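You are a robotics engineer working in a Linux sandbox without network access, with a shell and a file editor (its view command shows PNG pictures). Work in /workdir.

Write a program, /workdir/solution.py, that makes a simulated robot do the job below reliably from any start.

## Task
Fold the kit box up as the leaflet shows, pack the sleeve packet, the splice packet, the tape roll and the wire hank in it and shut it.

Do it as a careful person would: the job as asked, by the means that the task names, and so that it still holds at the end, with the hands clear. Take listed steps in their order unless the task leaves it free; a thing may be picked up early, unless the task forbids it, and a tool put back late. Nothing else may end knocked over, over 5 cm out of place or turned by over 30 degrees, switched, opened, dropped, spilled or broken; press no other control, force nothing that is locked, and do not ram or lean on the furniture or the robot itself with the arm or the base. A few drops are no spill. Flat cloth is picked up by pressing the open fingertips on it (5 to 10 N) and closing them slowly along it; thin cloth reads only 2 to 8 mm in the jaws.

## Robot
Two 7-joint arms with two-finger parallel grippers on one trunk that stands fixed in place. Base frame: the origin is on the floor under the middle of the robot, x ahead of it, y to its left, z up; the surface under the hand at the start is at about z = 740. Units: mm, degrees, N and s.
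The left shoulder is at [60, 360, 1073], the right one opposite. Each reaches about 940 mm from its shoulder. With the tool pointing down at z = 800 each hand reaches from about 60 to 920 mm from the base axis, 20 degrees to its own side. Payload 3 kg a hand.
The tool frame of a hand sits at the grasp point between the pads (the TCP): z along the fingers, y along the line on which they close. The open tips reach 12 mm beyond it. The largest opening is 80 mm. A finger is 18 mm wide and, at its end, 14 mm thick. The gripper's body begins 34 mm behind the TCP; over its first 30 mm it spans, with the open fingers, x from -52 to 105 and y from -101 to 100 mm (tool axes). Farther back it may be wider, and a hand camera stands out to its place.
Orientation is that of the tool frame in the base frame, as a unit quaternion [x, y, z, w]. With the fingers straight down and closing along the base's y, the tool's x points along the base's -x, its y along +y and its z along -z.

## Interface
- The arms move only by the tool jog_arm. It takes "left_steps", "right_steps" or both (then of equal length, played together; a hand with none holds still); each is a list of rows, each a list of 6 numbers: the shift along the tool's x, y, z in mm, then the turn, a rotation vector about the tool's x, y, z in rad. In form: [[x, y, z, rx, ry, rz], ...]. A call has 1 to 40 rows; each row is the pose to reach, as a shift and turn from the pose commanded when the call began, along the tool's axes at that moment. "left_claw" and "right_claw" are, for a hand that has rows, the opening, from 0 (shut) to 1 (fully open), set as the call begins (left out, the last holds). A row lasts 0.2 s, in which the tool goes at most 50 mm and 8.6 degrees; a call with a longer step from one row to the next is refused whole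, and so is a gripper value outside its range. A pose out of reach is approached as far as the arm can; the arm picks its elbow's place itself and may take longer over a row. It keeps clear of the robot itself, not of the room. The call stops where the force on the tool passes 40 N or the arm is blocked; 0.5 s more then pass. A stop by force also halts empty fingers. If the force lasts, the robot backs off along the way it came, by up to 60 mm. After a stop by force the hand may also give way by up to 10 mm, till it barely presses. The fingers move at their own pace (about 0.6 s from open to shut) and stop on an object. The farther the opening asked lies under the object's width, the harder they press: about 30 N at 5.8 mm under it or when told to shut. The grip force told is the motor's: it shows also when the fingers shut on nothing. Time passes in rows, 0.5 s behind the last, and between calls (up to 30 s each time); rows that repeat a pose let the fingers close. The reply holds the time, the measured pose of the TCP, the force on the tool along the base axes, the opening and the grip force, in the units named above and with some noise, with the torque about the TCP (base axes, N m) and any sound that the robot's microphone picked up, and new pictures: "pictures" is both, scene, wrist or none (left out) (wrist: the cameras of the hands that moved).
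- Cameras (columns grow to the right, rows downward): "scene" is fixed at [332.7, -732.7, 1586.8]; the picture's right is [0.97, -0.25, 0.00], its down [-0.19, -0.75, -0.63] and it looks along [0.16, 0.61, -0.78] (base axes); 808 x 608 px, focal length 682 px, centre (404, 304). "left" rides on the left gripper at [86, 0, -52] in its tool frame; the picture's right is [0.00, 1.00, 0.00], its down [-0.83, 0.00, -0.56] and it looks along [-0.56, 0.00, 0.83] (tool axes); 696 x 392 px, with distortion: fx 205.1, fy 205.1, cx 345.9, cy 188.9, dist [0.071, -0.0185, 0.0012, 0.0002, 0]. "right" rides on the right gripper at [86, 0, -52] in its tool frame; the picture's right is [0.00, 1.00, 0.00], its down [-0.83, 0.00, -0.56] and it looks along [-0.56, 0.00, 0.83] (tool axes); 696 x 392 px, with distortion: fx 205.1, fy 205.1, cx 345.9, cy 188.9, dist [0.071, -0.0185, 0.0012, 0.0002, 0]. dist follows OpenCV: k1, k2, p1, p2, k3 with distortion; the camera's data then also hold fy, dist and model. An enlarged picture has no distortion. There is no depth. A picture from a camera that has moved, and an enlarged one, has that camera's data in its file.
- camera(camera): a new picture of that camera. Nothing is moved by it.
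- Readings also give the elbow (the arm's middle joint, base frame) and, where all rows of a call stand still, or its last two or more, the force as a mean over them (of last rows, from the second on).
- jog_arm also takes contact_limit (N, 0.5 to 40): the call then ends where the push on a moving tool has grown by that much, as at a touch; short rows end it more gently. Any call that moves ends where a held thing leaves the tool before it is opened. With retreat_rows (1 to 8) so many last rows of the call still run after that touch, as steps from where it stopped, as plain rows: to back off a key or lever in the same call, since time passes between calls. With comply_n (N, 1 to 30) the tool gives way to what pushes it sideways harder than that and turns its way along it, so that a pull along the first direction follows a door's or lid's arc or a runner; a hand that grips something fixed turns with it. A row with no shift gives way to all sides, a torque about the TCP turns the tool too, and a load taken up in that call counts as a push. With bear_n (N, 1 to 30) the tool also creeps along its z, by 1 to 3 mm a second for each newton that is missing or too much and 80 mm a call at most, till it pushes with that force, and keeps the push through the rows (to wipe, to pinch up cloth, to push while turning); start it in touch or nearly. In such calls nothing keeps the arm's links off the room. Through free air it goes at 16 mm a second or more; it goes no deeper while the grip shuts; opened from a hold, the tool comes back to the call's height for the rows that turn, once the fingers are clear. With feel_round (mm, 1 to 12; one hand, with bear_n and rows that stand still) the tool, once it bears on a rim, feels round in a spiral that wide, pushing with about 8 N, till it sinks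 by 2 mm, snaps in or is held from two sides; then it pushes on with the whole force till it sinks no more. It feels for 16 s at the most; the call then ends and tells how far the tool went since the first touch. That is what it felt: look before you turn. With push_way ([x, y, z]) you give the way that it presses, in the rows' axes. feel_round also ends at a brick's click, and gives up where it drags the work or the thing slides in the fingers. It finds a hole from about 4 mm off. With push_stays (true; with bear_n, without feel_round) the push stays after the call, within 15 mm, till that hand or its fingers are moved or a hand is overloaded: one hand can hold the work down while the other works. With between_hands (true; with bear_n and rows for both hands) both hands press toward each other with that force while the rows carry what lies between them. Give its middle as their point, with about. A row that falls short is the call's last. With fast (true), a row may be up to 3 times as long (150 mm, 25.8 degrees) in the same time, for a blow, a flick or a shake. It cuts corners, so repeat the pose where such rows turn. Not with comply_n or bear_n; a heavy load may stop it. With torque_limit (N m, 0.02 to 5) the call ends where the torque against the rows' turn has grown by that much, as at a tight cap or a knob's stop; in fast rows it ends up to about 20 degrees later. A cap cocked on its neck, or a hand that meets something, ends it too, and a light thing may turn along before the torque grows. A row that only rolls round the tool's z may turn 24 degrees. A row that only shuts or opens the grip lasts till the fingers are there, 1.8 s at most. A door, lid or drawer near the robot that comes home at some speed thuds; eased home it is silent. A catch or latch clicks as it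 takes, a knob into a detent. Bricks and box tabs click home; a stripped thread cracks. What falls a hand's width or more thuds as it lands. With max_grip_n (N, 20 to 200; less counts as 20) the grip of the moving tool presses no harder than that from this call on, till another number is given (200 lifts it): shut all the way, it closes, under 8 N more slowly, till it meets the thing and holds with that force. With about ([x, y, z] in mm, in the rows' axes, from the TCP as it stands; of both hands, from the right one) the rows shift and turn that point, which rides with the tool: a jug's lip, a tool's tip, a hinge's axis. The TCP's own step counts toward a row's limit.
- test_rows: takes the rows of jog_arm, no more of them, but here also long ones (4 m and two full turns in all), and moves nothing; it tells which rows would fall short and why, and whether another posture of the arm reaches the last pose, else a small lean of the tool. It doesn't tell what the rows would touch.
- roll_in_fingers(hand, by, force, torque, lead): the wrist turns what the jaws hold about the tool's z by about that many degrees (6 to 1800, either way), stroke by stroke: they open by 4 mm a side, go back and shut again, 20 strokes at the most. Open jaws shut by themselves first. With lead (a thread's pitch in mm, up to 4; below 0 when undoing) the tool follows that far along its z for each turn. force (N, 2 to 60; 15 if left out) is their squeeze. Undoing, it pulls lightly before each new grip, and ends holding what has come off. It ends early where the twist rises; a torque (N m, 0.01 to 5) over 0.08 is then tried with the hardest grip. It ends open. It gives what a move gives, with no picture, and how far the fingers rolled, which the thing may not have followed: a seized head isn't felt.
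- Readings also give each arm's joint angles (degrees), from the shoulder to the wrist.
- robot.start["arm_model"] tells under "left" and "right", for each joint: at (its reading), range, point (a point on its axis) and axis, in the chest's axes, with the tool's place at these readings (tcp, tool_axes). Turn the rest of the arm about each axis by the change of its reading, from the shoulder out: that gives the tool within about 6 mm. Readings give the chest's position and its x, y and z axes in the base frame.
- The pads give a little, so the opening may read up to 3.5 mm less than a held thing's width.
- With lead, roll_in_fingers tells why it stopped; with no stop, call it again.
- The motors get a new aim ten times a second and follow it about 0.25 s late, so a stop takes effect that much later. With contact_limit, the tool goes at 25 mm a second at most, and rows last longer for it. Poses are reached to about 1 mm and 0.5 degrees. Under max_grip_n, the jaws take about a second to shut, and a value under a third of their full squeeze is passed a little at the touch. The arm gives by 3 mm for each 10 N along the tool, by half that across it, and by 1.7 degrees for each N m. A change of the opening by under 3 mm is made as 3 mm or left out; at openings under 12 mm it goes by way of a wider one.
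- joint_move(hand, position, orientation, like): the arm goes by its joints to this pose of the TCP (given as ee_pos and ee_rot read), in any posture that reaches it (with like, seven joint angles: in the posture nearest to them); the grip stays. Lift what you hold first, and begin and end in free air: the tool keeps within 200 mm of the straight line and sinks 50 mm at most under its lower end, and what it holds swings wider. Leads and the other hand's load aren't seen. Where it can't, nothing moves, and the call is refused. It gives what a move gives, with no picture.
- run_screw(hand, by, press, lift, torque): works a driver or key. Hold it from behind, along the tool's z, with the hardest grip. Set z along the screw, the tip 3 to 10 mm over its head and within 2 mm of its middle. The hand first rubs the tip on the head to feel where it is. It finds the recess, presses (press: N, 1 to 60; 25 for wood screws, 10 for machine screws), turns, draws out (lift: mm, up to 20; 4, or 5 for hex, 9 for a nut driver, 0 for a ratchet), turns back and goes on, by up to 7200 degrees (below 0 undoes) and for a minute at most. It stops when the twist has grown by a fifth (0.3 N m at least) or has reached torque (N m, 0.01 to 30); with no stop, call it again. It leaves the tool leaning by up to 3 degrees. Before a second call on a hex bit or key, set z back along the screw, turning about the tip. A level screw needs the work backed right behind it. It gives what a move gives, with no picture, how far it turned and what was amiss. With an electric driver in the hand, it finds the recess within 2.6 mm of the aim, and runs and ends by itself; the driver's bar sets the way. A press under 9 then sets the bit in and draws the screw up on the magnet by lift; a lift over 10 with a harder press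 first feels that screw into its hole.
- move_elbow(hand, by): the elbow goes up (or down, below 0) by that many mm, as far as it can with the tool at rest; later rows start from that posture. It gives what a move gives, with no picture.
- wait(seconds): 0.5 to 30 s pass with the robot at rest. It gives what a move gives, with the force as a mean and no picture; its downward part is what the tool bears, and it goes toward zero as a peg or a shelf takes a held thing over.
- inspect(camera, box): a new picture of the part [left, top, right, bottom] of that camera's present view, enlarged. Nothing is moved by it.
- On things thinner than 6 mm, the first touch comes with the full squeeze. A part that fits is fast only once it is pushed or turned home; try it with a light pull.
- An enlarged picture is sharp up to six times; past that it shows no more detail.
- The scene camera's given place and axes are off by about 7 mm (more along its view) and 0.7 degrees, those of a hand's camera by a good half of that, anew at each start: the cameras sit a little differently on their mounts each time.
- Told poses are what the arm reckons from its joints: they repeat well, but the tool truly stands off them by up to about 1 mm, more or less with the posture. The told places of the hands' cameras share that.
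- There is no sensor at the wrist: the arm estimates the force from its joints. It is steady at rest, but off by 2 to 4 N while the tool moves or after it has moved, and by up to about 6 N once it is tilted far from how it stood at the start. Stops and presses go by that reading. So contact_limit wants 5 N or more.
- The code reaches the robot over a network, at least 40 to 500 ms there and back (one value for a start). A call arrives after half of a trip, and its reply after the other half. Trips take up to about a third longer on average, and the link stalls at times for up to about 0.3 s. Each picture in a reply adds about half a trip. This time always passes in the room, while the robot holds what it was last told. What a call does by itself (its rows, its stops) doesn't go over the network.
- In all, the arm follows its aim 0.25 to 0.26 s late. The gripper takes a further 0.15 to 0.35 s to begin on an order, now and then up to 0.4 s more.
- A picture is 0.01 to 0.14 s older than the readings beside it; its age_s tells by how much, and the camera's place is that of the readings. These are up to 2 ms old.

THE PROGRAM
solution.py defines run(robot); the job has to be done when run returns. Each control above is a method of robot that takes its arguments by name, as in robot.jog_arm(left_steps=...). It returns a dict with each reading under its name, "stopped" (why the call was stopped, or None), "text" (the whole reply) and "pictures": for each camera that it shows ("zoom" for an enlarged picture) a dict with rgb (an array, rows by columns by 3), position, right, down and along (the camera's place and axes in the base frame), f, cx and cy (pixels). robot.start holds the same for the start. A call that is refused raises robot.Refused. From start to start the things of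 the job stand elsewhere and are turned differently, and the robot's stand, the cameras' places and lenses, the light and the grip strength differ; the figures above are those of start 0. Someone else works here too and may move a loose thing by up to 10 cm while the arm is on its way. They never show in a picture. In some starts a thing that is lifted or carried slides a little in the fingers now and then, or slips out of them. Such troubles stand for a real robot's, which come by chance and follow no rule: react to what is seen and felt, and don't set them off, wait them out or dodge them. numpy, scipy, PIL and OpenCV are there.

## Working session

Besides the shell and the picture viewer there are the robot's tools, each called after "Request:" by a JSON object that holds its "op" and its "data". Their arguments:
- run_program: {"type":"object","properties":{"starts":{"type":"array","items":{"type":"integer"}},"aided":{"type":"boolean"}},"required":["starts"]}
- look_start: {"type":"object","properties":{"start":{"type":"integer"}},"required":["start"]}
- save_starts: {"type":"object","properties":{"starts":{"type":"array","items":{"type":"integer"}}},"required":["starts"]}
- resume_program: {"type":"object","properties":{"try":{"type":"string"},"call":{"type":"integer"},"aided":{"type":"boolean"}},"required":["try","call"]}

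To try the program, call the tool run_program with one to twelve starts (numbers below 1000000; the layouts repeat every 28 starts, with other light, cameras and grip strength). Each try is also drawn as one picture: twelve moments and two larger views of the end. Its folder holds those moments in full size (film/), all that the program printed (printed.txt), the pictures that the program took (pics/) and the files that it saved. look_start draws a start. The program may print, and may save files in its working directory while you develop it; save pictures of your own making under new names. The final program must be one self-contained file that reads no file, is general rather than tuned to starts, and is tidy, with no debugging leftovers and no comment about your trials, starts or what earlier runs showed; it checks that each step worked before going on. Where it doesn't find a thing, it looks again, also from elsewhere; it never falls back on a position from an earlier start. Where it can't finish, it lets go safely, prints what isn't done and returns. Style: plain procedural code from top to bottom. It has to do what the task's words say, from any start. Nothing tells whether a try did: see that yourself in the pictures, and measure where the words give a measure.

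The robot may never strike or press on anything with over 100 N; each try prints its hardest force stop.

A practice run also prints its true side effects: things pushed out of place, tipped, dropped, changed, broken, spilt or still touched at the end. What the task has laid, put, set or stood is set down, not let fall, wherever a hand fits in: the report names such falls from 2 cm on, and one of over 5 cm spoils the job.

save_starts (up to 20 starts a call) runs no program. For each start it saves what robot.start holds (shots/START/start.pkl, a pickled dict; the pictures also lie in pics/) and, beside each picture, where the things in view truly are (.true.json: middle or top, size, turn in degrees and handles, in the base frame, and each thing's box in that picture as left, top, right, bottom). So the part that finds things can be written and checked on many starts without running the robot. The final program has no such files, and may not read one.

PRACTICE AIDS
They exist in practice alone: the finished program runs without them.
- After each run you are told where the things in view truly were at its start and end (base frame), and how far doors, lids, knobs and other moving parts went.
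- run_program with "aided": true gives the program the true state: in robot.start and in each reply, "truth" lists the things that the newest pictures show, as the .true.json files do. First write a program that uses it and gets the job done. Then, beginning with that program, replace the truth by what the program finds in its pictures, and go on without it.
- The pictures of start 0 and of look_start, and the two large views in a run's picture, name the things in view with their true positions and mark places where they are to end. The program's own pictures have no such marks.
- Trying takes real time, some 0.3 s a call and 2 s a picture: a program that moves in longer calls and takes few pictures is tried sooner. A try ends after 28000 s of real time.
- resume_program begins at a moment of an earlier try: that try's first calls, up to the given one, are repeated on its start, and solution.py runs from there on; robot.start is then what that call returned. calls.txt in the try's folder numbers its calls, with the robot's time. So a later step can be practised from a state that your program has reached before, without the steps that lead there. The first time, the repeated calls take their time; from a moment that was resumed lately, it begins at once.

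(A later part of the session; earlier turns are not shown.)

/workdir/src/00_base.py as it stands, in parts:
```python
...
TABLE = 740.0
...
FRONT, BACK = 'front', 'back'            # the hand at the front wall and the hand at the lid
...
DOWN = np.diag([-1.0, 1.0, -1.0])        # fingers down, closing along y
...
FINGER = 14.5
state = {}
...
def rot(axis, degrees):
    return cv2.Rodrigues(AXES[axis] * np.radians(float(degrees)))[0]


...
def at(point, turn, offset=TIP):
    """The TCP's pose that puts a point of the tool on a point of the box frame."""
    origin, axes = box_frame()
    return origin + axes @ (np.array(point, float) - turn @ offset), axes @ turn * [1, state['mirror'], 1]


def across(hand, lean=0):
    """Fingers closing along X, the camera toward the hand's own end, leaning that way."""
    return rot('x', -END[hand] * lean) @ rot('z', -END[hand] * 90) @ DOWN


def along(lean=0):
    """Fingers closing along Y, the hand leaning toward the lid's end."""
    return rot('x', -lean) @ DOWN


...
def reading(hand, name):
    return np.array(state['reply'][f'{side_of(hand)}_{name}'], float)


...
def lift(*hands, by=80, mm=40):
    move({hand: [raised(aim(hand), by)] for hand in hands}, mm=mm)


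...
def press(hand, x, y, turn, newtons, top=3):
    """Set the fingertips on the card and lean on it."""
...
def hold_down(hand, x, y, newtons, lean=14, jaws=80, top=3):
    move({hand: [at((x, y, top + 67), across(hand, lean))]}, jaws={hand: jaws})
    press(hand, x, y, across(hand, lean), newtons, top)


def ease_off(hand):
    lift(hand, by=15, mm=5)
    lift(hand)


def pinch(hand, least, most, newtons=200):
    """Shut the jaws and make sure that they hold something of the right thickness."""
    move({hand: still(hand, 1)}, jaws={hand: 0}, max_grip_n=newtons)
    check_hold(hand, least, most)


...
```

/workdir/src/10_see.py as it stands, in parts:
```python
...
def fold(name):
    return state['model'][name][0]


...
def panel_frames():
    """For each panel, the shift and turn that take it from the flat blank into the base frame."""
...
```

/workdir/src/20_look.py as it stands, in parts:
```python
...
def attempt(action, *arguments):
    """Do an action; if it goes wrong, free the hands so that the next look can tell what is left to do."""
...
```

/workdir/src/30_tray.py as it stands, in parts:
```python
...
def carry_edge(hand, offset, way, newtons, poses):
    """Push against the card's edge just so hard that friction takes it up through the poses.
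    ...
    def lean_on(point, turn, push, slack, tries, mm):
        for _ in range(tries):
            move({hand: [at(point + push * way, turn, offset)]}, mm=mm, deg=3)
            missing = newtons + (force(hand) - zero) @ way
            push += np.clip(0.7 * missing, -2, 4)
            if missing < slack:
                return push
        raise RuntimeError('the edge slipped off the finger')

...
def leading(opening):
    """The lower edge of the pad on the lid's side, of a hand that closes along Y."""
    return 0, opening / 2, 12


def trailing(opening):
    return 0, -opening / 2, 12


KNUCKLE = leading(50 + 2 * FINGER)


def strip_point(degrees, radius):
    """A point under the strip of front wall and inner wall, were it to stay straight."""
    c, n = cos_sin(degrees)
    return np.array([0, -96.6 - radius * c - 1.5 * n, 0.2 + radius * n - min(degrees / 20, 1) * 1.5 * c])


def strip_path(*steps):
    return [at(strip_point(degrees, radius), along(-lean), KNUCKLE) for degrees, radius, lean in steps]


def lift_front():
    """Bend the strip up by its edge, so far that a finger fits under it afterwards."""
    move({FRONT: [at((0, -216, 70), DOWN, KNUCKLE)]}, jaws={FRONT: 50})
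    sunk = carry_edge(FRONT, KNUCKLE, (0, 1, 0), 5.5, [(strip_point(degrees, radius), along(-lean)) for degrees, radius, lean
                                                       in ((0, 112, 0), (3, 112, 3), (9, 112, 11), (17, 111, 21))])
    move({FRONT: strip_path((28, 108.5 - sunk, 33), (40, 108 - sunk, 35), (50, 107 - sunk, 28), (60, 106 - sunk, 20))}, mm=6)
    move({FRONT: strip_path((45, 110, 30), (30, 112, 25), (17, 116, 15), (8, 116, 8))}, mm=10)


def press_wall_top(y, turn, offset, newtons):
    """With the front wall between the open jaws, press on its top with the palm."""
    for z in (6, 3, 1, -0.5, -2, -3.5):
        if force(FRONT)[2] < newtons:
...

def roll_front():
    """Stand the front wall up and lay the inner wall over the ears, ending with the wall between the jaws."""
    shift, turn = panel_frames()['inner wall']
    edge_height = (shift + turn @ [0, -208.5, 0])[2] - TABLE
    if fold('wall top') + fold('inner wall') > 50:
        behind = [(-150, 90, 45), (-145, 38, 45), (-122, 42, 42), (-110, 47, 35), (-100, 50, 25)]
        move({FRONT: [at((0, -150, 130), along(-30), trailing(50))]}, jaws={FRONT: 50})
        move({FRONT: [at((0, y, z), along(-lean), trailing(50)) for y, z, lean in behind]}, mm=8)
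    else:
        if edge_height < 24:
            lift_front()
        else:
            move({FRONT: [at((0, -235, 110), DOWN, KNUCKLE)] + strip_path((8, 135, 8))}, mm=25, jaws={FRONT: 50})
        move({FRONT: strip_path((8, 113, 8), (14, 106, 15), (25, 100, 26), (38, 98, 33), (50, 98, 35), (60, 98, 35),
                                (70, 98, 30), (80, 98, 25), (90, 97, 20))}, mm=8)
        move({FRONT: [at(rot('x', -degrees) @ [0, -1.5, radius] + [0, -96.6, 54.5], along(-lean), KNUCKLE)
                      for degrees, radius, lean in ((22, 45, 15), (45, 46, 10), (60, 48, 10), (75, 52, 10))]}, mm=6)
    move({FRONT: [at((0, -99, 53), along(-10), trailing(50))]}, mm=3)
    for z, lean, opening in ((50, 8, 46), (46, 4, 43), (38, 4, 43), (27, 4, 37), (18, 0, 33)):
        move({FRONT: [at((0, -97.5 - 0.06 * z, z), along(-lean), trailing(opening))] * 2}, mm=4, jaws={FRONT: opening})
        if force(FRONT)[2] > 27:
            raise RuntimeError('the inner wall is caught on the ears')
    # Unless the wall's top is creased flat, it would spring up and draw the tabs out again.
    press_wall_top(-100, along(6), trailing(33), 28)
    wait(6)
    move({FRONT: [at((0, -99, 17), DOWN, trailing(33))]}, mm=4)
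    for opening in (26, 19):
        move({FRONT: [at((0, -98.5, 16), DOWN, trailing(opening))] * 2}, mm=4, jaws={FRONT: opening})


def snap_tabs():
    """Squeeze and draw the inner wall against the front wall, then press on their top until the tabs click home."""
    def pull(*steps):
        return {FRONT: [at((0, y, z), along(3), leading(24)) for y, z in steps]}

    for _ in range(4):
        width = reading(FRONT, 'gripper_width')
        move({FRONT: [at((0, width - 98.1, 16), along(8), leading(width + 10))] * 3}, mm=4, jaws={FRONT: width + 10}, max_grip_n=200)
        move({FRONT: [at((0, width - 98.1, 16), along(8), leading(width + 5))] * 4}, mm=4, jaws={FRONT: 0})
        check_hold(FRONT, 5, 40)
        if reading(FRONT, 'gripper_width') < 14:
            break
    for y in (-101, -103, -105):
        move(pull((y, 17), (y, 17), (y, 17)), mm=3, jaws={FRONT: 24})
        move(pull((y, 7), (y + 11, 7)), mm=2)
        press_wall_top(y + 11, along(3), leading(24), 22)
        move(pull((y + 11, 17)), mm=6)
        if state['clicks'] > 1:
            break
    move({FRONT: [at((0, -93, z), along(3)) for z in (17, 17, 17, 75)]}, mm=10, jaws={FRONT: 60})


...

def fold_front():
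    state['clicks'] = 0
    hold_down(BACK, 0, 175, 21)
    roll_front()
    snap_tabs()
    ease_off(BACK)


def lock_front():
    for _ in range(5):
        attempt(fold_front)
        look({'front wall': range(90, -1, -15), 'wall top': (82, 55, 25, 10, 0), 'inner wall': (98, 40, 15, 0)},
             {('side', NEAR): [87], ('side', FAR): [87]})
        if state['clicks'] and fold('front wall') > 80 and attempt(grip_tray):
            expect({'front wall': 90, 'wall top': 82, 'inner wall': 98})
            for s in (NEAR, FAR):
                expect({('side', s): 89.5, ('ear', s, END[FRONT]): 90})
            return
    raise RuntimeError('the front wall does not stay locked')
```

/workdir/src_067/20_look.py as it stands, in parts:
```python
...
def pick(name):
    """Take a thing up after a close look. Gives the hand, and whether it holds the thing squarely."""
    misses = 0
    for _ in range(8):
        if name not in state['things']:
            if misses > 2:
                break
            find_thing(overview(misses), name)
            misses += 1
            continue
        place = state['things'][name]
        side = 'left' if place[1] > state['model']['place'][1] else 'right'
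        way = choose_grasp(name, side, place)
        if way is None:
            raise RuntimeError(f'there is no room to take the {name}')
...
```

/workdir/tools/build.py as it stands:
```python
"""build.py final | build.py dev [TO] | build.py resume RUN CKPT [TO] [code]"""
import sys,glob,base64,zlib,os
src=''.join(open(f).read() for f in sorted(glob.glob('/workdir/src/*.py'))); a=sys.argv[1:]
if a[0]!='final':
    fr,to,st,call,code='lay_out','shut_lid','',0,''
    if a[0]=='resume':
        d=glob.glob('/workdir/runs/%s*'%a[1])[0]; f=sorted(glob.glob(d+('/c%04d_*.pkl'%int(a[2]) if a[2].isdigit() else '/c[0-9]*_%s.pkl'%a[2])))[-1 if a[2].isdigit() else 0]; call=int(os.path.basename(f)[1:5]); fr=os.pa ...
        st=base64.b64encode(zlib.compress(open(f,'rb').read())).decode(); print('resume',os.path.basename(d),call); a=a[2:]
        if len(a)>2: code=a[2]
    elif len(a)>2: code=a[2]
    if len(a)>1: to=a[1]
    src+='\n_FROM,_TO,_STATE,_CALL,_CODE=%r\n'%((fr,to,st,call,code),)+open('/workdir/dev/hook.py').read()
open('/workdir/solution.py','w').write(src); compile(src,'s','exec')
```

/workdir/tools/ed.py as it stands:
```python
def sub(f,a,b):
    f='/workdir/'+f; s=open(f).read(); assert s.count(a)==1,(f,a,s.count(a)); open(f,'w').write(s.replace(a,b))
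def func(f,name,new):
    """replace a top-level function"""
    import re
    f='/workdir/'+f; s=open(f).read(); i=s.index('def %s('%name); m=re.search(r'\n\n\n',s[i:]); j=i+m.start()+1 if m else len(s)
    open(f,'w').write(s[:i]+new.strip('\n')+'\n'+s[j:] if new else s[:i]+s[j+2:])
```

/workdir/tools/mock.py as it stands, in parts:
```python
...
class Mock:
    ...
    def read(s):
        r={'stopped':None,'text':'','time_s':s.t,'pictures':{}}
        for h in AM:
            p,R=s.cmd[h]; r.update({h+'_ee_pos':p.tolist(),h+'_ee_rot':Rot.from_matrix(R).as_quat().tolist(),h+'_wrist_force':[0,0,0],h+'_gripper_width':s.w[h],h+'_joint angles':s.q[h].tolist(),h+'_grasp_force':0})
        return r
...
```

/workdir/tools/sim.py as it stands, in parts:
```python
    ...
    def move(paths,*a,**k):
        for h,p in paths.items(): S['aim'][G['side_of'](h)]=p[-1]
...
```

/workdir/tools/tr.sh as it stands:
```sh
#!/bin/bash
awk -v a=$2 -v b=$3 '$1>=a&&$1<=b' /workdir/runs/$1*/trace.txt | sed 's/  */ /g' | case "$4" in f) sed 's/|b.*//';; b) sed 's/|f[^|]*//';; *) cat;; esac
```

```bash
cd /workdir; cat runs/072_start123/log.txt | cut -c1-200; bash tools/tr.sh 072_start123 228 260 f | cut -c1-110; grep -n "def move_elbow\|move_elbow" src/*.py
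```

```text
234  422   STOP row 4 (right hand): passed its limit at 59 N (the r
234  422 stop 50 8 |f [0.7 -254.5 25.0] F[0 1 0] w49.9
244  444 ok 0 8
254  467 ok 50 1.5
228 413 run Lf=89 Rf=87 Lb=89 Rb=87 Rw=1 d[-0 0 0] |f [-0.4 -131.1 150.2] F[0 1 0] w80.0 
229 416 <module> Lw=1 d[-0 0 0] |f [-0.2 -280.0 70.9] F[0 1 0] w49.9 
230 418 <module> d[-0 0 0] |f [-0.1 -272.9 6.8] F[0 1 -1] w49.9 
231 419 <module> d[-0 0 0] |f [0.2 -273.7 3.5] F[0 1 -1] w49.9 
232 420 <module> d[-0 0 0] |f [0.1 -271.3 10.1] F[0 1 -1] w49.9 
233 421 <module> d[-0 0 0] |f [-0.0 -265.2 17.5] F[0 1 0] w49.9 
234 422 <module> d[-0 0 0] |f [0.7 -254.5 25.0] F[0 1 0] w49.9 
235 423 <module> d[-0 0 0] |f [0.3 -255.0 104.6] F[0 0 -1] w49.9 
236 426 spread_elbows Ls=84 d[-0 0 0] |f [-1.5 -171.1 300.7] F[-1 1 -2] w49.9 
237 428 spread_elbow d[-0 0 0] |f [-1.6 -171.0 300.2] F[-1 1 0] w49.9 
238 432 spread_elbow d[-0 0 0] |f [-1.7 -170.9 300.0] F[-1 1 -1] w49.9 
239 435 <module> Rs=82 d[-0 0 0] |f [-0.5 -255.7 70.4] F[-1 0 0] w0.0 
240 437 <module> d[-0 0 0] |f [-1.0 -248.0 6.2] F[-1 1 0] w0.0 
241 438 <module> d[-0 0 0] |f [-0.0 -248.1 5.6] F[0 1 1] w0.0 
242 439 <module> d[-0 0 0] |f [-0.0 -246.7 14.1] F[0 1 -1] w0.0 
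243 441 <module> d[-0 0 0] |f [0.3 -241.9 26.4] F[0 1 0] w0.0 
244 444 <module> d[-0 0 0] |f [0.1 -188.7 85.3] F[0 0 0] w0.0 
245 445 <module> d[-0 0 0] |f [0.2 -189.9 165.4] F[0 0 0] w0.0 
246 448 spread_elbows d[-0 0 0] |f [-0.5 -170.8 299.9] F[0 1 -2] w0.0 
247 449 spread_elbow d[-0 0 0] |f [-0.6 -170.3 300.3] F[0 1 -1] w0.0 
248 453 spread_elbow d[-0 0 0] |f [-0.6 -171.0 300.4] F[-1 0 -1] w0.0 
249 456 <module> d[-0 0 0] |f [-0.4 -280.2 69.9] F[0 1 -1] w49.6 
250 458 <module> d[-0 0 0] |f [-0.5 -273.0 5.7] F[-1 1 -1] w49.6 
251 459 <module> d[-0 0 0] |f [0.6 -272.7 4.8] F[-2 1 -1] w49.6 
252 460 <module> d[-0 0 0] |f [0.3 -271.6 10.5] F[-1 2 0] w49.6 
253 462 <module> d[-0 0 0] |f [-0.2 -265.1 18.5] F[0 1 0] w49.6 
254 467 <module> d[-0 0 0] |f [-0.0 -212.9 77.0] F[0 0 0] w49.6 
255 468 <module> d[-0 0 0] |f [0.1 -212.6 157.2] F[0 0 0] w49.6 
256 471 spread_elbows d[-0 0 0] |f [-0.3 -170.1 301.3] F[-1 0 -1] w49.6 
257 472 spread_elbow d[-0 0 0] |f [-0.6 -170.2 301.2] F[-1 0 -1] w49.6 
258 477 spread_elbow d[-0 0 0] |f [-0.7 -169.7 301.6] F[0 0 -1] w49.6 
```

```bash
cd /workdir/tools; python - <<'E'
from ed import *
f='30_tray'
sub(f,"""KNUCKLE = leading(50 + 2 * FINGER)
""",'''def knuckle(opening):
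    """The lower edge of that finger's back."""
    return leading(opening + 2 * FINGER)
''')
sub(f,'''def trailing(opening):
    return 0, -opening / 2, 12


def knuckle(opening):
    """The lower edge of that finger's back."""
    return leading(opening + 2 * FINGER)
''','''def knuckle(opening):
    """The lower edge of that finger's back."""
    return leading(opening + 2 * FINGER)


def trailing(opening):
    return 0, -opening / 2, 12
''')
func(f,'strip_path','''def strip_path(opening, *steps):
    return [at(strip_point(degrees, radius), along(-lean), knuckle(opening)) for degrees, radius, lean in steps]
''')
func(f,'lift_front','''def lift_front():
    """Bend the strip up by its edge, so far that a finger fits under it afterwards.

    Near the trunk a quick lean makes the tool dip, so the hand leans slowly at the strip."""
    hold_down(BACK, 0, 175, 21)
    move({FRONT: [at((0, -216, 70), DOWN, knuckle(0))]}, jaws={FRONT: 0})
    sunk = carry_edge(FRONT, knuckle(0), (0, 1, 0), 5.5, [(strip_point(degrees, radius), along(-lean)) for degrees, radius, lean
                                                          in ((0, 112, 0), (3, 112, 3), (9, 112, 11), (17, 111, 21))])
    move({FRONT: strip_path(0, (28, 108.5 - sunk, 33), (40, 108 - sunk, 35), (50, 107 - sunk, 28), (60, 106 - sunk, 20))}, mm=6, deg=1.5)
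    move({FRONT: strip_path(0, (45, 110, 25), (30, 112, 22), (17, 116, 15), (8, 118, 10), (8, 140, 8), (40, 180, 0))}, mm=12, deg=3)
    ease_off(BACK)
''')
sub(f,"mm=mm, deg=3)\n            missing","mm=mm, deg=1.5)\n            missing")
sub(f,'''    shift, turn = panel_frames()['inner wall']
    edge_height = (shift + turn @ [0, -208.5, 0])[2] - TABLE
    if fold('wall top') + fold('inner wall') > 50:''','''    if strip_is_hooked():''')
sub(f,'''        if edge_height < 24:
            lift_front()
        else:
            move({FRONT: [at((0, -235, 110), DOWN, KNUCKLE)] + strip_path((8, 135, 8))}, mm=25, jaws={FRONT: 50})
        move({FRONT: strip_path((8, 113, 8), (14, 106, 15), (25, 100, 26), (38, 98, 33), (50, 98, 35), (60, 98, 35),
                                (70, 98, 30), (80, 98, 25), (90, 97, 20))}, mm=8)
        move({FRONT: [at(rot('x', -degrees) @ [0, -1.5, radius] + [0, -96.6, 54.5], along(-lean), KNUCKLE)
                      for degrees, radius, lean in ((22, 45, 15), (45, 46, 10), (60, 48, 10), (75, 52, 10))]}, mm=6)
''','''        move({FRONT: strip_path(50, (40, 180, 0), (20, 140, 8))}, mm=25, jaws={FRONT: 50})
        move({FRONT: strip_path(50, (8, 130, 8), (8, 113, 8), (14, 106, 15), (25, 100, 26), (38, 98, 33), (50, 98, 35), (60, 98, 35),
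                                (70, 98, 30), (80, 98, 25), (90, 97, 20))}, mm=8, deg=1.5)
        move({FRONT: [at(rot('x', -degrees) @ [0, -1.5, radius] + [0, -96.6, 54.5], along(-lean), knuckle(50))
                      for degrees, radius, lean in ((22, 45, 15), (45, 46, 10), (60, 48, 10), (75, 52, 10))]}, mm=6, deg=1.5)
''')
sub(f,"for y, z, lean in behind]}, mm=8)","for y, z, lean in behind]}, mm=8, deg=1.5)")
sub(f,'''def roll_front():''','''def strip_is_hooked():
    return fold('wall top') + fold('inner wall') > 50


def strip_lies_flat():
    shift, turn = panel_frames()['inner wall']
    return (shift + turn @ [0, -208.5, 0])[2] - TABLE < 22 and not strip_is_hooked()


def roll_front():''')
sub(f,'''    move({FRONT: [at((0, -99, 17), DOWN, trailing(33))]}, mm=4)
    for opening in (26, 19):
        move({FRONT: [at((0, -98.5, 16), DOWN, trailing(opening))] * 2}, mm=4, jaws={FRONT: opening})
''','''    move({FRONT: [at((0, -99, 17), DOWN, trailing(33))]}, mm=4, deg=2)


def squeeze_front():
    """Shut the jaws on front wall and inner wall until the two lie together."""
    for opening in (26, 19):
        move({FRONT: [at((0, -98.5, 16), DOWN, trailing(opening))] * 2}, mm=4, jaws={FRONT: opening})
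    for _ in range(4):
        move({FRONT: [at((0, -93, 17.8), along(8))]}, deg=2, jaws={FRONT: reading(FRONT, 'gripper_width') + 10})
        pinch(FRONT, 5, 40)
        if reading(FRONT, 'gripper_width') < 14:
            return
''')
s=open('/workdir/src/30_tray.py').read()
a=s.index("    for _ in range(4):\n        width = reading"); b=s.index("    for y in (-101, -103, -105):")
s=s[:a]+s[b:]
s=s.replace('"""Squeeze and draw the inner wall against the front wall, then','"""Draw the inner wall against the front wall, then')
open('/workdir/src/30_tray.py','w').write(s)
func(f,'fold_front','''def fold_front():
    hold_down(BACK, 0, 175, 21)
    roll_front()
    # Shutting jaws may jerk the box, which is not to happen under a pressing finger.
    lift(BACK, by=15, mm=5)
    squeeze_front()
    press(BACK, 0, 175, across(BACK, 14), 21)
    snap_tabs()
    ease_off(BACK)
''')
sub(f,'''    for _ in range(5):
        attempt(fold_front)
''','''    for _ in range(8):
        state['clicks'] = 0
        attempt(lift_front if strip_lies_flat() else fold_front)
''')
E
cd ..; sed -n '/^def look(/,/^def [a-z]/p;/^def let_go/,/^def lay_out/p' src/20_look.py; cat src/60_shut.py
```

```text
def look(*scans, spots=LOW, either=({},)):
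    """Measure where the box lies and how far the folds named in the scans stand, and in the best of the rival scans.

    A hand that has no spot to look from is holding the box in its place."""
    def cover():
        return np.subtract(*overlap(views))

    def settle(rival):
        expect(start)
        for reaches in ((30, 16, 8), (8, 4, 3)):
            for choices in (rival, *scans):
                scan(choices, cover)
            agree = fit_box(views, free, reaches)
        card, table = overlap(views)
        good = agree > 25 * len(views) and table < (0.04 + 0.01 * again) * card
        return card - 3 * table + 6 * agree, good, {name: model[name] for name in free}

    model = state['model']
    free = {'place': (20, 20, 5) if len(spots) > 1 else (2, 1, 0.5), **{name: 2.8 for choices in (*either, *scans) for name in choices}}
    before = {name: model[name] for name in free}
    for again in range(3):
        move({hand: [at((0, y, height + 30 * again), across(hand))] * 2 for hand, (y, height) in spots.items()}, jaws=dict.fromkeys(spots, 80))
        sync(*spots)
        views = [snapshot(hand) for hand in spots]
        for step in (30, 10) if again and len(spots) > 1 else ():
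            scan({'place': [model['place'] + np.multiply(shift, (step, step, step / 3))
                            for shift in itertools.product(range(-3, 4), range(-3, 4), range(-2, 3))]}, cover)
        start = {name: model[name] for name in free}
        _, good, best = max(map(settle, either), key=lambda result: result[0])
        expect(best if good else before)
        if good:
            return views
    raise RuntimeError('the box does not look as it should')


def spread_elbow(side):
def let_go():
    """Free the working hand and then the one that holds the box; one that is hemmed in has another turn."""
    wait(0.5)
    waiting = sorted(SIDES, key=lambda side: reading(side, 'wrist_force')[2])
    for side in waiting * 3:
        if side in waiting:
            with contextlib.suppress(RuntimeError, state['robot'].Refused):
                free_hand(side)
                waiting.remove(side)
    state['load'] = None
    sync(*SIDES)


def attempt(action, *arguments):
    """Do an action; if it goes wrong, free the hands so that the next look can tell what is left to do."""
    try:
        action(*arguments)
        return True
    except (RuntimeError, state['robot'].Refused):
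        let_go()
        return False


def fold_until(name, least, action):
    """Repeat an action on a panel until a look shows that it stays folded at least this far."""
    for again in range(5):
        if fold(name) >= least - again:
            return
        if again < 4:
            done = attempt(action, *name[1:], again)
            views = look({name: range(120, -1, -5)})
            if name[0] == 'ear' and fold(name) > 22:
                # From here on an ear stands before other card, and only its shading tells how far it has turned.
                scan({name: range(least if done and again else 25, 106)}, lambda: contrast(views, name))
    raise RuntimeError(f'one {name[0]} does not stay folded')


# ---------------------------------------------------------------- laying the blank out

def work_place():
    """Where the blank lies square, on the table and with room for the hands before the leaflet."""
    y = -80 * state['mirror']
    lx, ly, turn = state['leaflet']
    foot = min(lx - np.tan(np.radians(turn)) * np.clip(y + dy * state['mirror'] - ly, -210, 210) for dy in (-90, 110))
    nearest, farthest = state['edge'] + 140, foot - 195
    return np.array([min(max(530, nearest + 15), max(farthest - 15, (nearest + farthest) / 2)), y, 0.0])


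def shift_thing(name, target):
    side, _ = pick(name)
    put_aside(side, name, target)
    stand_by(side)


def carry_blank(target):
    """Clamp the blank lightly by its two ends between the hands and slide it to the target."""
    def ends(*steps):
        return {hand: [at((0, y + END[hand] * gap, z), across(hand)) for gap, z in steps] for hand, y in ((FRONT, -220.5), (BACK, 386))}

    move(ends((-40, 200), (14, 50)), jaws={FRONT: 80, BACK: 80})
    move(ends((14, 7), (14, 7)), mm=20)
    sync(FRONT, BACK)
    move(ends((11, 0.8)), mm=1.5)
    zero = force(BACK)[1] - force(FRONT)[1]
    for gap in (-1.5, -3, -4.5):
        move(ends((gap, 0.8)), mm=3)
        if force(BACK)[1] - force(FRONT)[1] - zero > 7:
            break
    move(ends((gap, 4)), mm=2)
    start, paths = state['model']['place'], {FRONT: [], BACK: []}
    for share in np.linspace(0.1, 1, 10):
        expect({'place': start + share * (target - start)})
        for hand, poses in ends((gap, 4)).items():
            paths[hand] += poses
    move(paths, mm=10, deg=3)
    move(ends((12, 4), (14, 50)), mm=8)


def lay_out():


# ---------------------------------------------------------------- shutting the lid

def hold_tray():
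    hold_down(FRONT, 0, -86, 14, lean=40, jaws=50, top=56)


def leave_tray():
    move({FRONT: [at((0, -90, 72), across(FRONT, 40))]}, mm=10)
    move({FRONT: [at((0, -250, 85), across(FRONT, 28))]})
    sync(FRONT)


def prop_lid():
    """Raise the flat lid by its flap, so that the back wall's crease holds it off the table again."""
    move({BACK: [at((0, 380, 130), DOWN), flap_grip(2, 58, 75)]}, jaws={BACK: 40})
    hold_tray()
    move({BACK: [flap_grip(1, 58, 24)]}, mm=15)
    pinch(BACK, 0.8, 6)
    move({BACK: [flap_grip(back, 58 - back / 6.5, 24 + back / 60) for back in range(12, 85, 12)]}, mm=15)
    wait(5)
    move({BACK: [flap_grip(back, 70 - back / 3.5, 25) for back in range(77, 30, -11)]}, mm=15)
    move({BACK: still(BACK, 4) + [flap_grip(33, 60, 90)]}, mm=15, jaws={BACK: 50})
    leave_tray()


def crease_lid():
    """Push the lid over with one finger behind its end, so that its crease takes a fold and it stays up."""
    def pose(back, lid, off=0, radius=160):
        slope = back + lid
        return at(lid_point(back, lid, radius, 1.5 + off), along(max(105 - slope, min(40, 175 - slope))), leading(70))

    back, lid = fold('back wall'), fold('lid')
    start = pose(back, lid, 8)
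    move({BACK: [at((0, 420, 280), along(30)), backed_off(start, 80)]}, jaws={BACK: 70})
    hold_tray()
    move({BACK: [start]}, mm=15)
    move({BACK: [pose(degrees, lid) for degrees in np.linspace(back, 90, 7)] + [pose(91, max(lid, degrees)) for degrees in (10, 20, 30, 38)]}, mm=12, deg=5)
    leave_tray()
    move({BACK: [pose(90, degrees) for degrees in (48, 58, 68, 78)]}, mm=10)
    wait(5)
    move({BACK: [pose(*step) for step in ((88, 68), (82, 60), (74, 54), (65, 49), (56, 44), (48, 40), (40, 36))]}, mm=12)
    move({BACK: [pose(36, 32, 15), backed_off(pose(36, 32, 15), 70)]}, mm=15)


def tuck():
    """Hold back wall and lid in the open jaws of one hand, push the flap in with the other and press the lid home."""
    def fork(back, lid, lean):
        # Starting low on the lid keeps the rear finger under the back wall's top edge, on which it would catch.
        radius = np.interp(lid, (42, 70), (65, 71))
        outer = FINGER * (lean < 180 - back - lid)
        return at(lid_point(back, lid, radius + outer, 1.5), along(lean), trailing(80 + 2 * outer))

    def nudge(point):
        return at(point, across(FRONT, 28), (-9, 0, 12))

    if lid_slope() < 110:
        # The pinch centres the tray exactly where it is taken to be.
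        grip_tray()
        release_tray()
    move({BACK: [at((0, 320, 280), along(40)), at((0, 230, 118), along(50), trailing(80 + 2 * FINGER))]}, jaws={BACK: 80})
    hold_tray()
    move({BACK: [fork(*step) for step in ((40, 37, 50), (55, 38, 50), (70, 39, 50), (82, 40, 50), (90, 42, 50))]}, mm=10)
    leave_tray()
    move({BACK: [fork(*step) for step in ((90, 52, 42), (90, 63, 34), (90, 74, 27))]}, mm=5, deg=3)
    if force(BACK)[2] > 18:
        raise RuntimeError('the lid is caught on its way down')
    move({FRONT: [nudge(flap_point(90, 74, 45, 34, 1.5))]}, mm=15)
    move({FRONT: [nudge(flap_point(90, 74, flap, 34, 1.5)) for flap in (70, 88, 103)]}, mm=3)
    move({BACK: [fork(90, 78, 24)], FRONT: [nudge(flap_point(90, 78, 101, 32, 1.5))]}, mm=2)
    move({FRONT: [nudge((0, -100, 66)), nudge((0, -200, 100))]}, mm=10)
    move({BACK: [fork(90, 84, 18), fork(90, 92, 12)]}, mm=2, deg=2)
    wait(3)
    move({BACK: [at(where(BACK) + [0, by, by], along(12)) for by in (8, 60)]}, mm=10)


def press_lid():
    hold_down(FRONT, 0, -60, 10, jaws=50, top=55)
    ease_off(FRONT)


def shut_lid():
    spread_elbows()
    for _ in range(10):
        slope = lid_slope()
        attempt(prop_lid if slope < 18 else crease_lid if slope < 68 else tuck if slope < 165 else press_lid)
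        look_from_above({'flap': (58, 86)})
        if lid_slope() > 155:
            look({'back wall': [88], 'lid': range(92, 60, -2)}, {'flap': range(90, 19, -10)})
            if lid_slope() > 176 and fold('flap') > 70:
                return
    raise RuntimeError('the lid does not stay shut')Traceback (most recent call last):
  File "<stdin>", line 3, in <module>
  File "/workdir/tools/ed.py", line 2, in sub
    f='/workdir/'+f; s=open(f).read(); assert s.count(a)==1,(f,a,s.count(a)); open(f,'w').write(s.replace(a,b))
                       ~~~~^^^
FileNotFoundError: [Errno 2] No such file or directory: '/workdir/30_tray'
```

```bash
cd /workdir/tools; cat ed.py; cp -r ../src ../src_071; python - <<'E'
from ed import *
f='src/30_tray.py'
sub(f,'''def trailing(opening):
    return 0, -opening / 2, 12


KNUCKLE = leading(50 + 2 * FINGER)
''','''def knuckle(opening):
    """The lower edge of that finger's back."""
    return leading(opening + 2 * FINGER)


def trailing(opening):
    return 0, -opening / 2, 12
''')
func(f,'strip_path','''def strip_path(opening, *steps):
    return [at(strip_point(degrees, radius), along(-lean), knuckle(opening)) for degrees, radius, lean in steps]
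''')
func(f,'lift_front','''def lift_front():
    """Bend the strip up by its edge, so far that a finger fits under it afterwards.

    Near the trunk a quick lean makes the tool dip, so the hand leans slowly at the strip."""
    hold_down(BACK, 0, 175, 21)
    move({FRONT: [at((0, -216, 70), DOWN, knuckle(0))]}, jaws={FRONT: 0})
    sunk = carry_edge(FRONT, knuckle(0), (0, 1, 0), 5.5, [(strip_point(degrees, radius), along(-lean)) for degrees, radius, lean
                                                          in ((0, 112, 0), (3, 112, 3), (9, 112, 11), (17, 111, 21))])
    move({FRONT: strip_path(0, (28, 108.5 - sunk, 33), (40, 108 - sunk, 35), (50, 107 - sunk, 28), (60, 106 - sunk, 20))}, mm=6, deg=1.5)
    move({FRONT: strip_path(0, (45, 110, 25), (30, 112, 22), (17, 116, 15), (8, 118, 10), (8, 140, 8), (40, 180, 0))}, mm=12, deg=3)
    ease_off(BACK)
''')
sub(f,"mm=mm, deg=3)\n            missing","mm=mm, deg=1.5)\n            missing")
sub(f,'''    shift, turn = panel_frames()['inner wall']
    edge_height = (shift + turn @ [0, -208.5, 0])[2] - TABLE
    if fold('wall top') + fold('inner wall') > 50:''','''    if strip_is_hooked():''')
sub(f,'''        if edge_height < 24:
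            lift_front()
        else:
            move({FRONT: [at((0, -235, 110), DOWN, KNUCKLE)] + strip_path((8, 135, 8))}, mm=25, jaws={FRONT: 50})
        move({FRONT: strip_path((8, 113, 8), (14, 106, 15), (25, 100, 26), (38, 98, 33), (50, 98, 35), (60, 98, 35),
                                (70, 98, 30), (80, 98, 25), (90, 97, 20))}, mm=8)
        move({FRONT: [at(rot('x', -degrees) @ [0, -1.5, radius] + [0, -96.6, 54.5], along(-lean), KNUCKLE)
                      for degrees, radius, lean in ((22, 45, 15), (45, 46, 10), (60, 48, 10), (75, 52, 10))]}, mm=6)
''','''        move({FRONT: strip_path(50, (40, 180, 0), (20, 140, 8))}, mm=25, jaws={FRONT: 50})
        move({FRONT: strip_path(50, (8, 130, 8), (8, 113, 8), (14, 106, 15), (25, 100, 26), (38, 98, 33), (50, 98, 35), (60, 98, 35),
                                (70, 98, 30), (80, 98, 25), (90, 97, 20))}, mm=8, deg=1.5)
        move({FRONT: [at(rot('x', -degrees) @ [0, -1.5, radius] + [0, -96.6, 54.5], along(-lean), knuckle(50))
                      for degrees, radius, lean in ((22, 45, 15), (45, 46, 10), (60, 48, 10), (75, 52, 10))]}, mm=6, deg=1.5)
''')
sub(f,"for y, z, lean in behind]}, mm=8)","for y, z, lean in behind]}, mm=8, deg=1.5)")
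sub(f,'''def roll_front():''','''def strip_is_hooked():
    return fold('wall top') + fold('inner wall') > 50


def strip_lies_flat():
    shift, turn = panel_frames()['inner wall']
    return (shift + turn @ [0, -208.5, 0])[2] - TABLE < 22 and not strip_is_hooked()


def roll_front():''')
sub(f,'''    move({FRONT: [at((0, -99, 17), DOWN, trailing(33))]}, mm=4)
    for opening in (26, 19):
        move({FRONT: [at((0, -98.5, 16), DOWN, trailing(opening))] * 2}, mm=4, jaws={FRONT: opening})
''','''    move({FRONT: [at((0, -99, 17), DOWN, trailing(33))]}, mm=4, deg=2)


def squeeze_front():
    """Shut the jaws on front wall and inner wall until the two lie together."""
    for opening in (26, 19):
        move({FRONT: [at((0, -98.5, 16), DOWN, trailing(opening))] * 2}, mm=4, jaws={FRONT: opening})
    for _ in range(4):
        move({FRONT: [at((0, -93, 17.8), along(8))]}, deg=2, jaws={FRONT: reading(FRONT, 'gripper_width') + 10})
        pinch(FRONT, 5, 40)
        if reading(FRONT, 'gripper_width') < 14:
            return
''')
s=open('/workdir/src/30_tray.py').read()
a=s.index("    for _ in range(4):\n        width = reading"); b=s.index("    for y in (-101, -103, -105):")
s=s[:a]+s[b:]
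s=s.replace('"""Squeeze and draw the inner wall against the front wall, then','"""Draw the inner wall against the front wall, then')
open('/workdir/src/30_tray.py','w').write(s)
func(f,'fold_front','''def fold_front():
    hold_down(BACK, 0, 175, 21)
    roll_front()
    # Shutting jaws may jerk the box, which is not to happen under a pressing finger.
    lift(BACK, by=15, mm=5)
    squeeze_front()
    press(BACK, 0, 175, across(BACK, 14), 21)
    snap_tabs()
    ease_off(BACK)
''')
sub(f,'''    for _ in range(5):
        attempt(fold_front)
''','''    for _ in range(8):
        state['clicks'] = 0
        attempt(lift_front if strip_lies_flat() else fold_front)
''')
E
cd ..; python tools/build.py resume 071_start123 227 lock_front; sed -n '/^def free_hand/,/^def let_go/p' src/20_look.py
```

```text
def sub(f,a,b):
    f='/workdir/'+f; s=open(f).read(); assert s.count(a)==1,(f,a,s.count(a)); open(f,'w').write(s.replace(a,b))
def func(f,name,new):
    """replace a top-level function"""
    import re
    f='/workdir/'+f; s=open(f).read(); i=s.index('def %s('%name); m=re.search(r'\n\n\n',s[i:]); j=i+m.start()+1 if m else len(s)
    open(f,'w').write(s[:i]+new.strip('\n')+'\n'+s[j:] if new else s[:i]+s[j+2:])
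resume 071_start123 227
def free_hand(side):
    """Set down what the hand carries, open it, draw it back and unwind its wrist."""
    if state['load'] == side and reading(side, 'gripper_width') > 8:
        state['load'] = None
        move({side: [raised(aim(side), TABLE + 20 - aim(side)[0][2])]}, mm=5, contact_limit=7)
    place, turn = backed_off(aim(side), np.clip(TABLE + 150 - aim(side)[0][2], 30, 110))
    roll, outward = reading(side, 'joint angles')[6], OUTWARD[side]
    unwound = place + [0, 30 * outward, 0], turn @ rot('z', (roll - np.clip(roll, -150, 60)) * outward)
    move({side: still(side, 4) + [(place, turn), unwound]}, mm=15, jaws={side: min(80, reading(side, 'gripper_width') + 20)})


def let_go():
```

Request:
{"op": "resume_program", "data": {"try": "071_start123", "call": 227, "aided": true}}

```text
start 123: the program ran to its end; ended at 577 s after 87 calls; force stops 0; side effects: wj box front is still touched; wj box inner is still touched; picture: runs/073_start123/film.png
truly, at the start (base frame, mm): kit box middle [504.0, -26.0, 741.0], turned 1.0 degrees; sleeve packet middle [412.0, -335.0, 750.0], turned -104.0 degrees; kit box inside top [504.0, -25.0, 743.0], turned 1.0 degrees; splice packet middle [580.0, -404.0, 750.0], turned -16.0 degrees; tape roll middle [557.0, 466.0, 749.0], turned -26.0 degrees; wire hank middle [435.0, 527.0, 750.0], turned 151.0 degrees; kit box right front ear middle [625.0, -146.0, 741.0], turned to -0.0 degrees (shut 90.0, open 0.0); kit box inner wall middle [508.0, -209.0, 741.0], turned to -0.0 degrees (shut 90.0, open 0.0); kit box wall top middle [507.0, -179.0, 741.0], turned to -0.0 degrees (shut 90.0, open 0.0); kit box front wall middle [507.0, -149.0, 741.0], turned to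 -0.0 degrees (shut 90.0, open 0.0); kit box right side middle [622.0, -24.0, 741.0], turned to 0.0 degrees (shut 90.0, open 0.0); kit box right lid wing middle [606.0, 221.0, 741.0], turned to 0.0 degrees (shut 90.0, open 0.0); kit box left front ear middle [389.0, -151.0, 741.0], turned to -0.0 degrees (shut 90.0, open 0.0); leaflet middle [800.0, 22.0, 873.0], turned -105.0 degrees; kit box lid flap middle [496.0, 328.0, 741.0], turned to 0.0 degrees (shut 90.0, open 0.0); kit box lid middle [499.0, 215.0, 741.0], turned to 0.0 degrees (shut 90.0, open 0.0)
truly, at the end (base frame, mm): kit box middle [451.0, -86.0, 742.0], turned 1.0 degrees; sleeve packet middle [416.0, -440.0, 750.0], turned 180.0 degrees; kit box inside top [451.0, -84.0, 743.0], turned 1.0 degrees; splice packet middle [580.0, -404.0, 750.0], turned -16.0 degrees; tape roll middle [557.0, 466.0, 749.0], turned -26.0 degrees; kit box wall top middle [453.0, -179.0, 795.0], turned to 89.8 degrees (shut 90.0, open 0.0); kit box inner wall middle [453.0, -176.0, 768.0], turned to 90.7 degrees (shut 90.0, open 0.0); kit box front wall middle [453.0, -182.0, 768.0], turned to 89.8 degrees (shut 90.0, open 0.0); kit box left front ear middle [391.0, -180.0, 768.0], turned to 89.6 degrees (shut 90.0, open 0.0); kit box right front ear middle [516.0, -178.0, 768.0], turned to 89.6 degrees (shut 90.0, open 0.0); kit box left side middle [359.0, -87.0, 768.0], turned to 89.2 degrees (shut 90.0, open 0.0); kit box right side middle [543.0, -84.0, 768.0], turned to 89.2 degrees (shut 90.0, open 0.0); kit box lid middle [446.0, 156.0, 741.0], turned to 0.0 degrees (shut 90.0, open 0.0); kit box back wall middle [448.0, 38.0, 742.0], turned to 0.0 degrees (shut 90.0, open 0.0); kit box left back ear middle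 [387.0, 7.0, 768.0], turned to 88.4 degrees (shut 90.0, open 0.0); kit box right back ear middle [512.0, 11.0, 768.0], turned to 86.1 degrees (shut 90.0, open 0.0)
truly, parts that move: kit box right front ear turns from 90 (shut) to 0 (open) degrees: -0 at the start, -0 to 107.2 on the way, 89.6 at the end; kit box inner wall turns from 90 (shut) to 0 (open) degrees: -0 at the start, -1.3 to 109.3 on the way, 90.7 at the end; kit box wall top turns from 90 (shut) to 0 (open) degrees: -0 at the start, -0.1 to 96.5 on the way, 89.8 at the end; kit box front wall turns from 90 (shut) to 0 (open) degrees: -0 at the start, -0.1 to 92.5 on the way, 89.8 at the end; kit box right side turns from 90 (shut) to 0 (open) degrees: 0 at the start, 0 to 89.2 on the way, 89.2 at the end; kit box right lid wing turns from 90 (shut) to 0 (open) degrees: 0 at the start, 0 to 1.3 on the way, 1.3 at the end; kit box left front ear turns from 90 (shut) to 0 (open) degrees: -0 at the start, -0 to 115 on the way, 89.6 at the end; kit box lid flap turns from 90 (shut) to 0 (open) degrees: 0 at the start, 0 to 0 on the way, 0 at the end
```

```bash
cd /workdir; cat runs/073_start123/log.txt | cut -c1-160; bash tools/tr.sh 073_start123 236 312 f | grep -v " press \| ease_off\| hold_down\|press_wall\| look" | sed 's/L[sfb]=[0-9]* //g;s/R[sfb]=[0-9]* //g' | cut -c1-110
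```

```text
243  444 lift_front  Lf=89 Rf=87 Lb=89 Rb=87 F=7 T=5 I=-1 Lw=1 Rw=1 d[-0 0 0]
246  448 look   front :7 wall t:-8 inner :12 side-1:85 side+1:82 n319 0.1% d[-0 0 0]
266  486 lift_front  F=18 T=8 I=1 d[-0 0 0]
269  489 look   front :17 wall t:-4 inner :16 side-1:85 side+1:82 n299 0.1% d[0 0 0]
290  540   STOP row 6 (right hand): the held thing left the tool; t
291  541 roll_front  Ls=89 Rs=87 Rf=90 F=88 T=81 I=71 d[1 -1 0]
301  558   SOUND heard: click, click
306  565 snap_tabs  F=90 T=90 I=89 d[1 -2 -1]
311  570 look   front :91 wall t:83 inner :98 side-1:90 side+1:89 n286 0.1% d[1 -0 -0]
314  577 grip_tray w9.6 Rs=89 I=91 d[1 -1 -0]
314  577 lock_front  d[1 -1 -0]
236 427 lean_on d[-0 0 -1] |f [0.4 -221.2 0.7] F[0 -4 1] w0.0 
237 428 lean_on F=2 d[-0 0 -1] |f [0.5 -220.6 6.2] F[3 -4 -1] w0.0 
238 430 lean_on F=5 T=4 I=4 d[-0 0 0] |f [0.4 -219.0 15.1] F[-1 -5 0] w0.0 
239 432 lean_on F=9 T=8 I=8 d[-0 0 0] |f [0.5 -214.1 27.4] F[-1 -4 1] w0.0 
240 437 lift_front F=7 T=5 I=-1 d[-0 0 0] |f [0.1 -163.2 84.4] F[-1 1 0] w0.0 
241 442 lift_front d[-0 0 0] |f [-0.3 -250.1 114.8] F[0 0 -1] w0.0 
251 458 lift_front d[-0 0 0] |f [-0.9 -230.7 70.2] F[-1 1 0] w0.0 
252 460 carry_edge d[-0 0 0] |f [-0.4 -229.9 5.9] F[0 2 0] w0.0 
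253 461 carry_edge d[-0 0 0] |f [-0.3 -228.1 0.4] F[-1 2 0] w0.0 
254 463 lean_on d[-0 0 0] |f [-0.1 -221.1 0.5] F[-3 -2 0] w0.0 
255 464 lean_on d[-0 0 0] |f [-0.1 -220.9 1.3] F[0 -4 1] w0.0 
256 466 carry_edge d[-0 0 0] |f [-0.4 -227.5 0.7] F[-1 1 0] w0.0 
257 467 lean_on d[-0 0 0] |f [-0.2 -221.4 0.6] F[-1 -5 1] w0.0 
258 468 lean_on T=6 d[-0 0 0] |f [-0.0 -220.8 5.4] F[0 0 0] w0.0 
259 469 lean_on d[-0 0 0] |f [0.2 -218.5 5.8] F[1 -2 0] w0.0 
260 471 lean_on F=11 T=7 I=0 d[-0 0 0] |f [-0.2 -215.4 15.0] F[0 0 -1] w0.0 
261 472 lean_on d[-0 0 0] |f [-0.1 -214.0 15.5] F[-3 -5 0] w0.0 
262 474 lean_on F=16 T=10 I=2 d[1 0 0] |f [-0.0 -207.4 27.2] F[-2 -2 0] w0.0 
263 479 lift_front F=44 T=18 I=8 B=2 d[1 0 0] tilt2 |f [0.2 -160.3 78.5] F[1 -1 1] w0.0 
264 484 lift_front F=18 T=8 I=1 B=-0 d[1 0 0] |f [-0.2 -249.9 115.1] F[0 0 -1] w0.0 
274 501 roll_front d[0 0 0] |f [0.1 -267.7 40.8] F[-1 0 0] w49.9 
275 510 roll_front F=73 T=14 I=5 B=1 d[0 0 0] |f [0.3 -147.4 80.2] F[-2 -1 1] w49.9 
276 511 roll_front F=81 d[0 0 0] |f [0.3 -135.6 84.0] F[1 -1 1] w49.9 
277 514 roll_front F=92 T=58 I=14 B=-0 d[0 0 0] |f [0.4 -87.5 63.5] F[0 -5 3] w49.3 
278 516 roll_front T=57 I=23 d[0 0 0] |f [1.1 -76.0 60.0] F[-1 -4 5] w49.3 
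279 517 roll_front F=90 T=62 I=28 d[0 0 0] |f [1.2 -76.7 55.4] F[0 2 6] w46.8 
280 518 roll_front T=58 I=43 d[0 0 0] |f [1.3 -76.9 51.5] F[-1 4 9] w43.7 
281 520 roll_front F=91 T=50 I=64 d[0 0 0] |f [1.2 -78.0 43.1] F[2 0 3] w42.8 
282 521 roll_front T=56 I=76 d[0 0 0] |f [0.8 -79.8 30.5] F[-1 1 4] w37.2 
283 523 roll_front F=90 I=91 d[0 0 0] |f [0.7 -81.7 19.2] F[-2 0 2] w33.2 
289 537 roll_front d[1 0 0] |f [0.4 -83.6 7.4] F[-6 -3 30] w34.1 
290 540 roll_front F=88 T=81 I=71 d[1 -1 0] |f [-0.0 -82.7 17.0] F[0 0 0] w33.2 
291 541 roll_front d[1 -1 0] |f [-0.1 -82.6 17.3] F[0 0 0] w33.2 
292 542 fold_front B=1 d[1 0 0] |f [0.0 -81.9 16.6] F[-1 1 0] w33.2 
293 543 squeeze_front T=82 I=78 d[1 1 0] |f [0.2 -85.1 15.6] F[-1 1 -1] w24.8 
294 545 squeeze_front I=82 d[1 -1 0] |f [0.4 -88.6 15.5] F[-1 0 0] w20.1 
295 547 squeeze_front T=80 I=77 d[1 -6 0] |f [0.5 -92.7 18.3] F[-1 1 -1] w30.1 
296 548 pinch F=90 T=71 I=109 d[1 2 0] |f [0.7 -92.6 18.8] F[-1 1 2] w10.5 
300 555 snap_tabs T=75 I=105 B=-1 L=1 d[1 -3 -1] |f [-0.8 -105.7 17.5] F[0 18 -2] w26.4 
301 558 snap_tabs T=81 I=98 B=-0 L=0 d[1 -3 -1] |f [0.4 -102.1 10.6] F[-1 -1 8] w23.6 
305 562 snap_tabs F=90 d[1 -2 -1] |f [-0.5 -101.7 17.3] F[0 1 -1] w23.6 
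306 565 snap_tabs d[1 -2 -1] |f [-0.1 -93.0 75.0] F[0 0 -2] w59.5 
312 574 grip_tray d[1 -0 -0] |f [0.5 -93.5 69.5] F[-1 0 -1] w39.7 
```

```bash
cd /workdir; python tools/build.py dev
```

```text
(no output)
```

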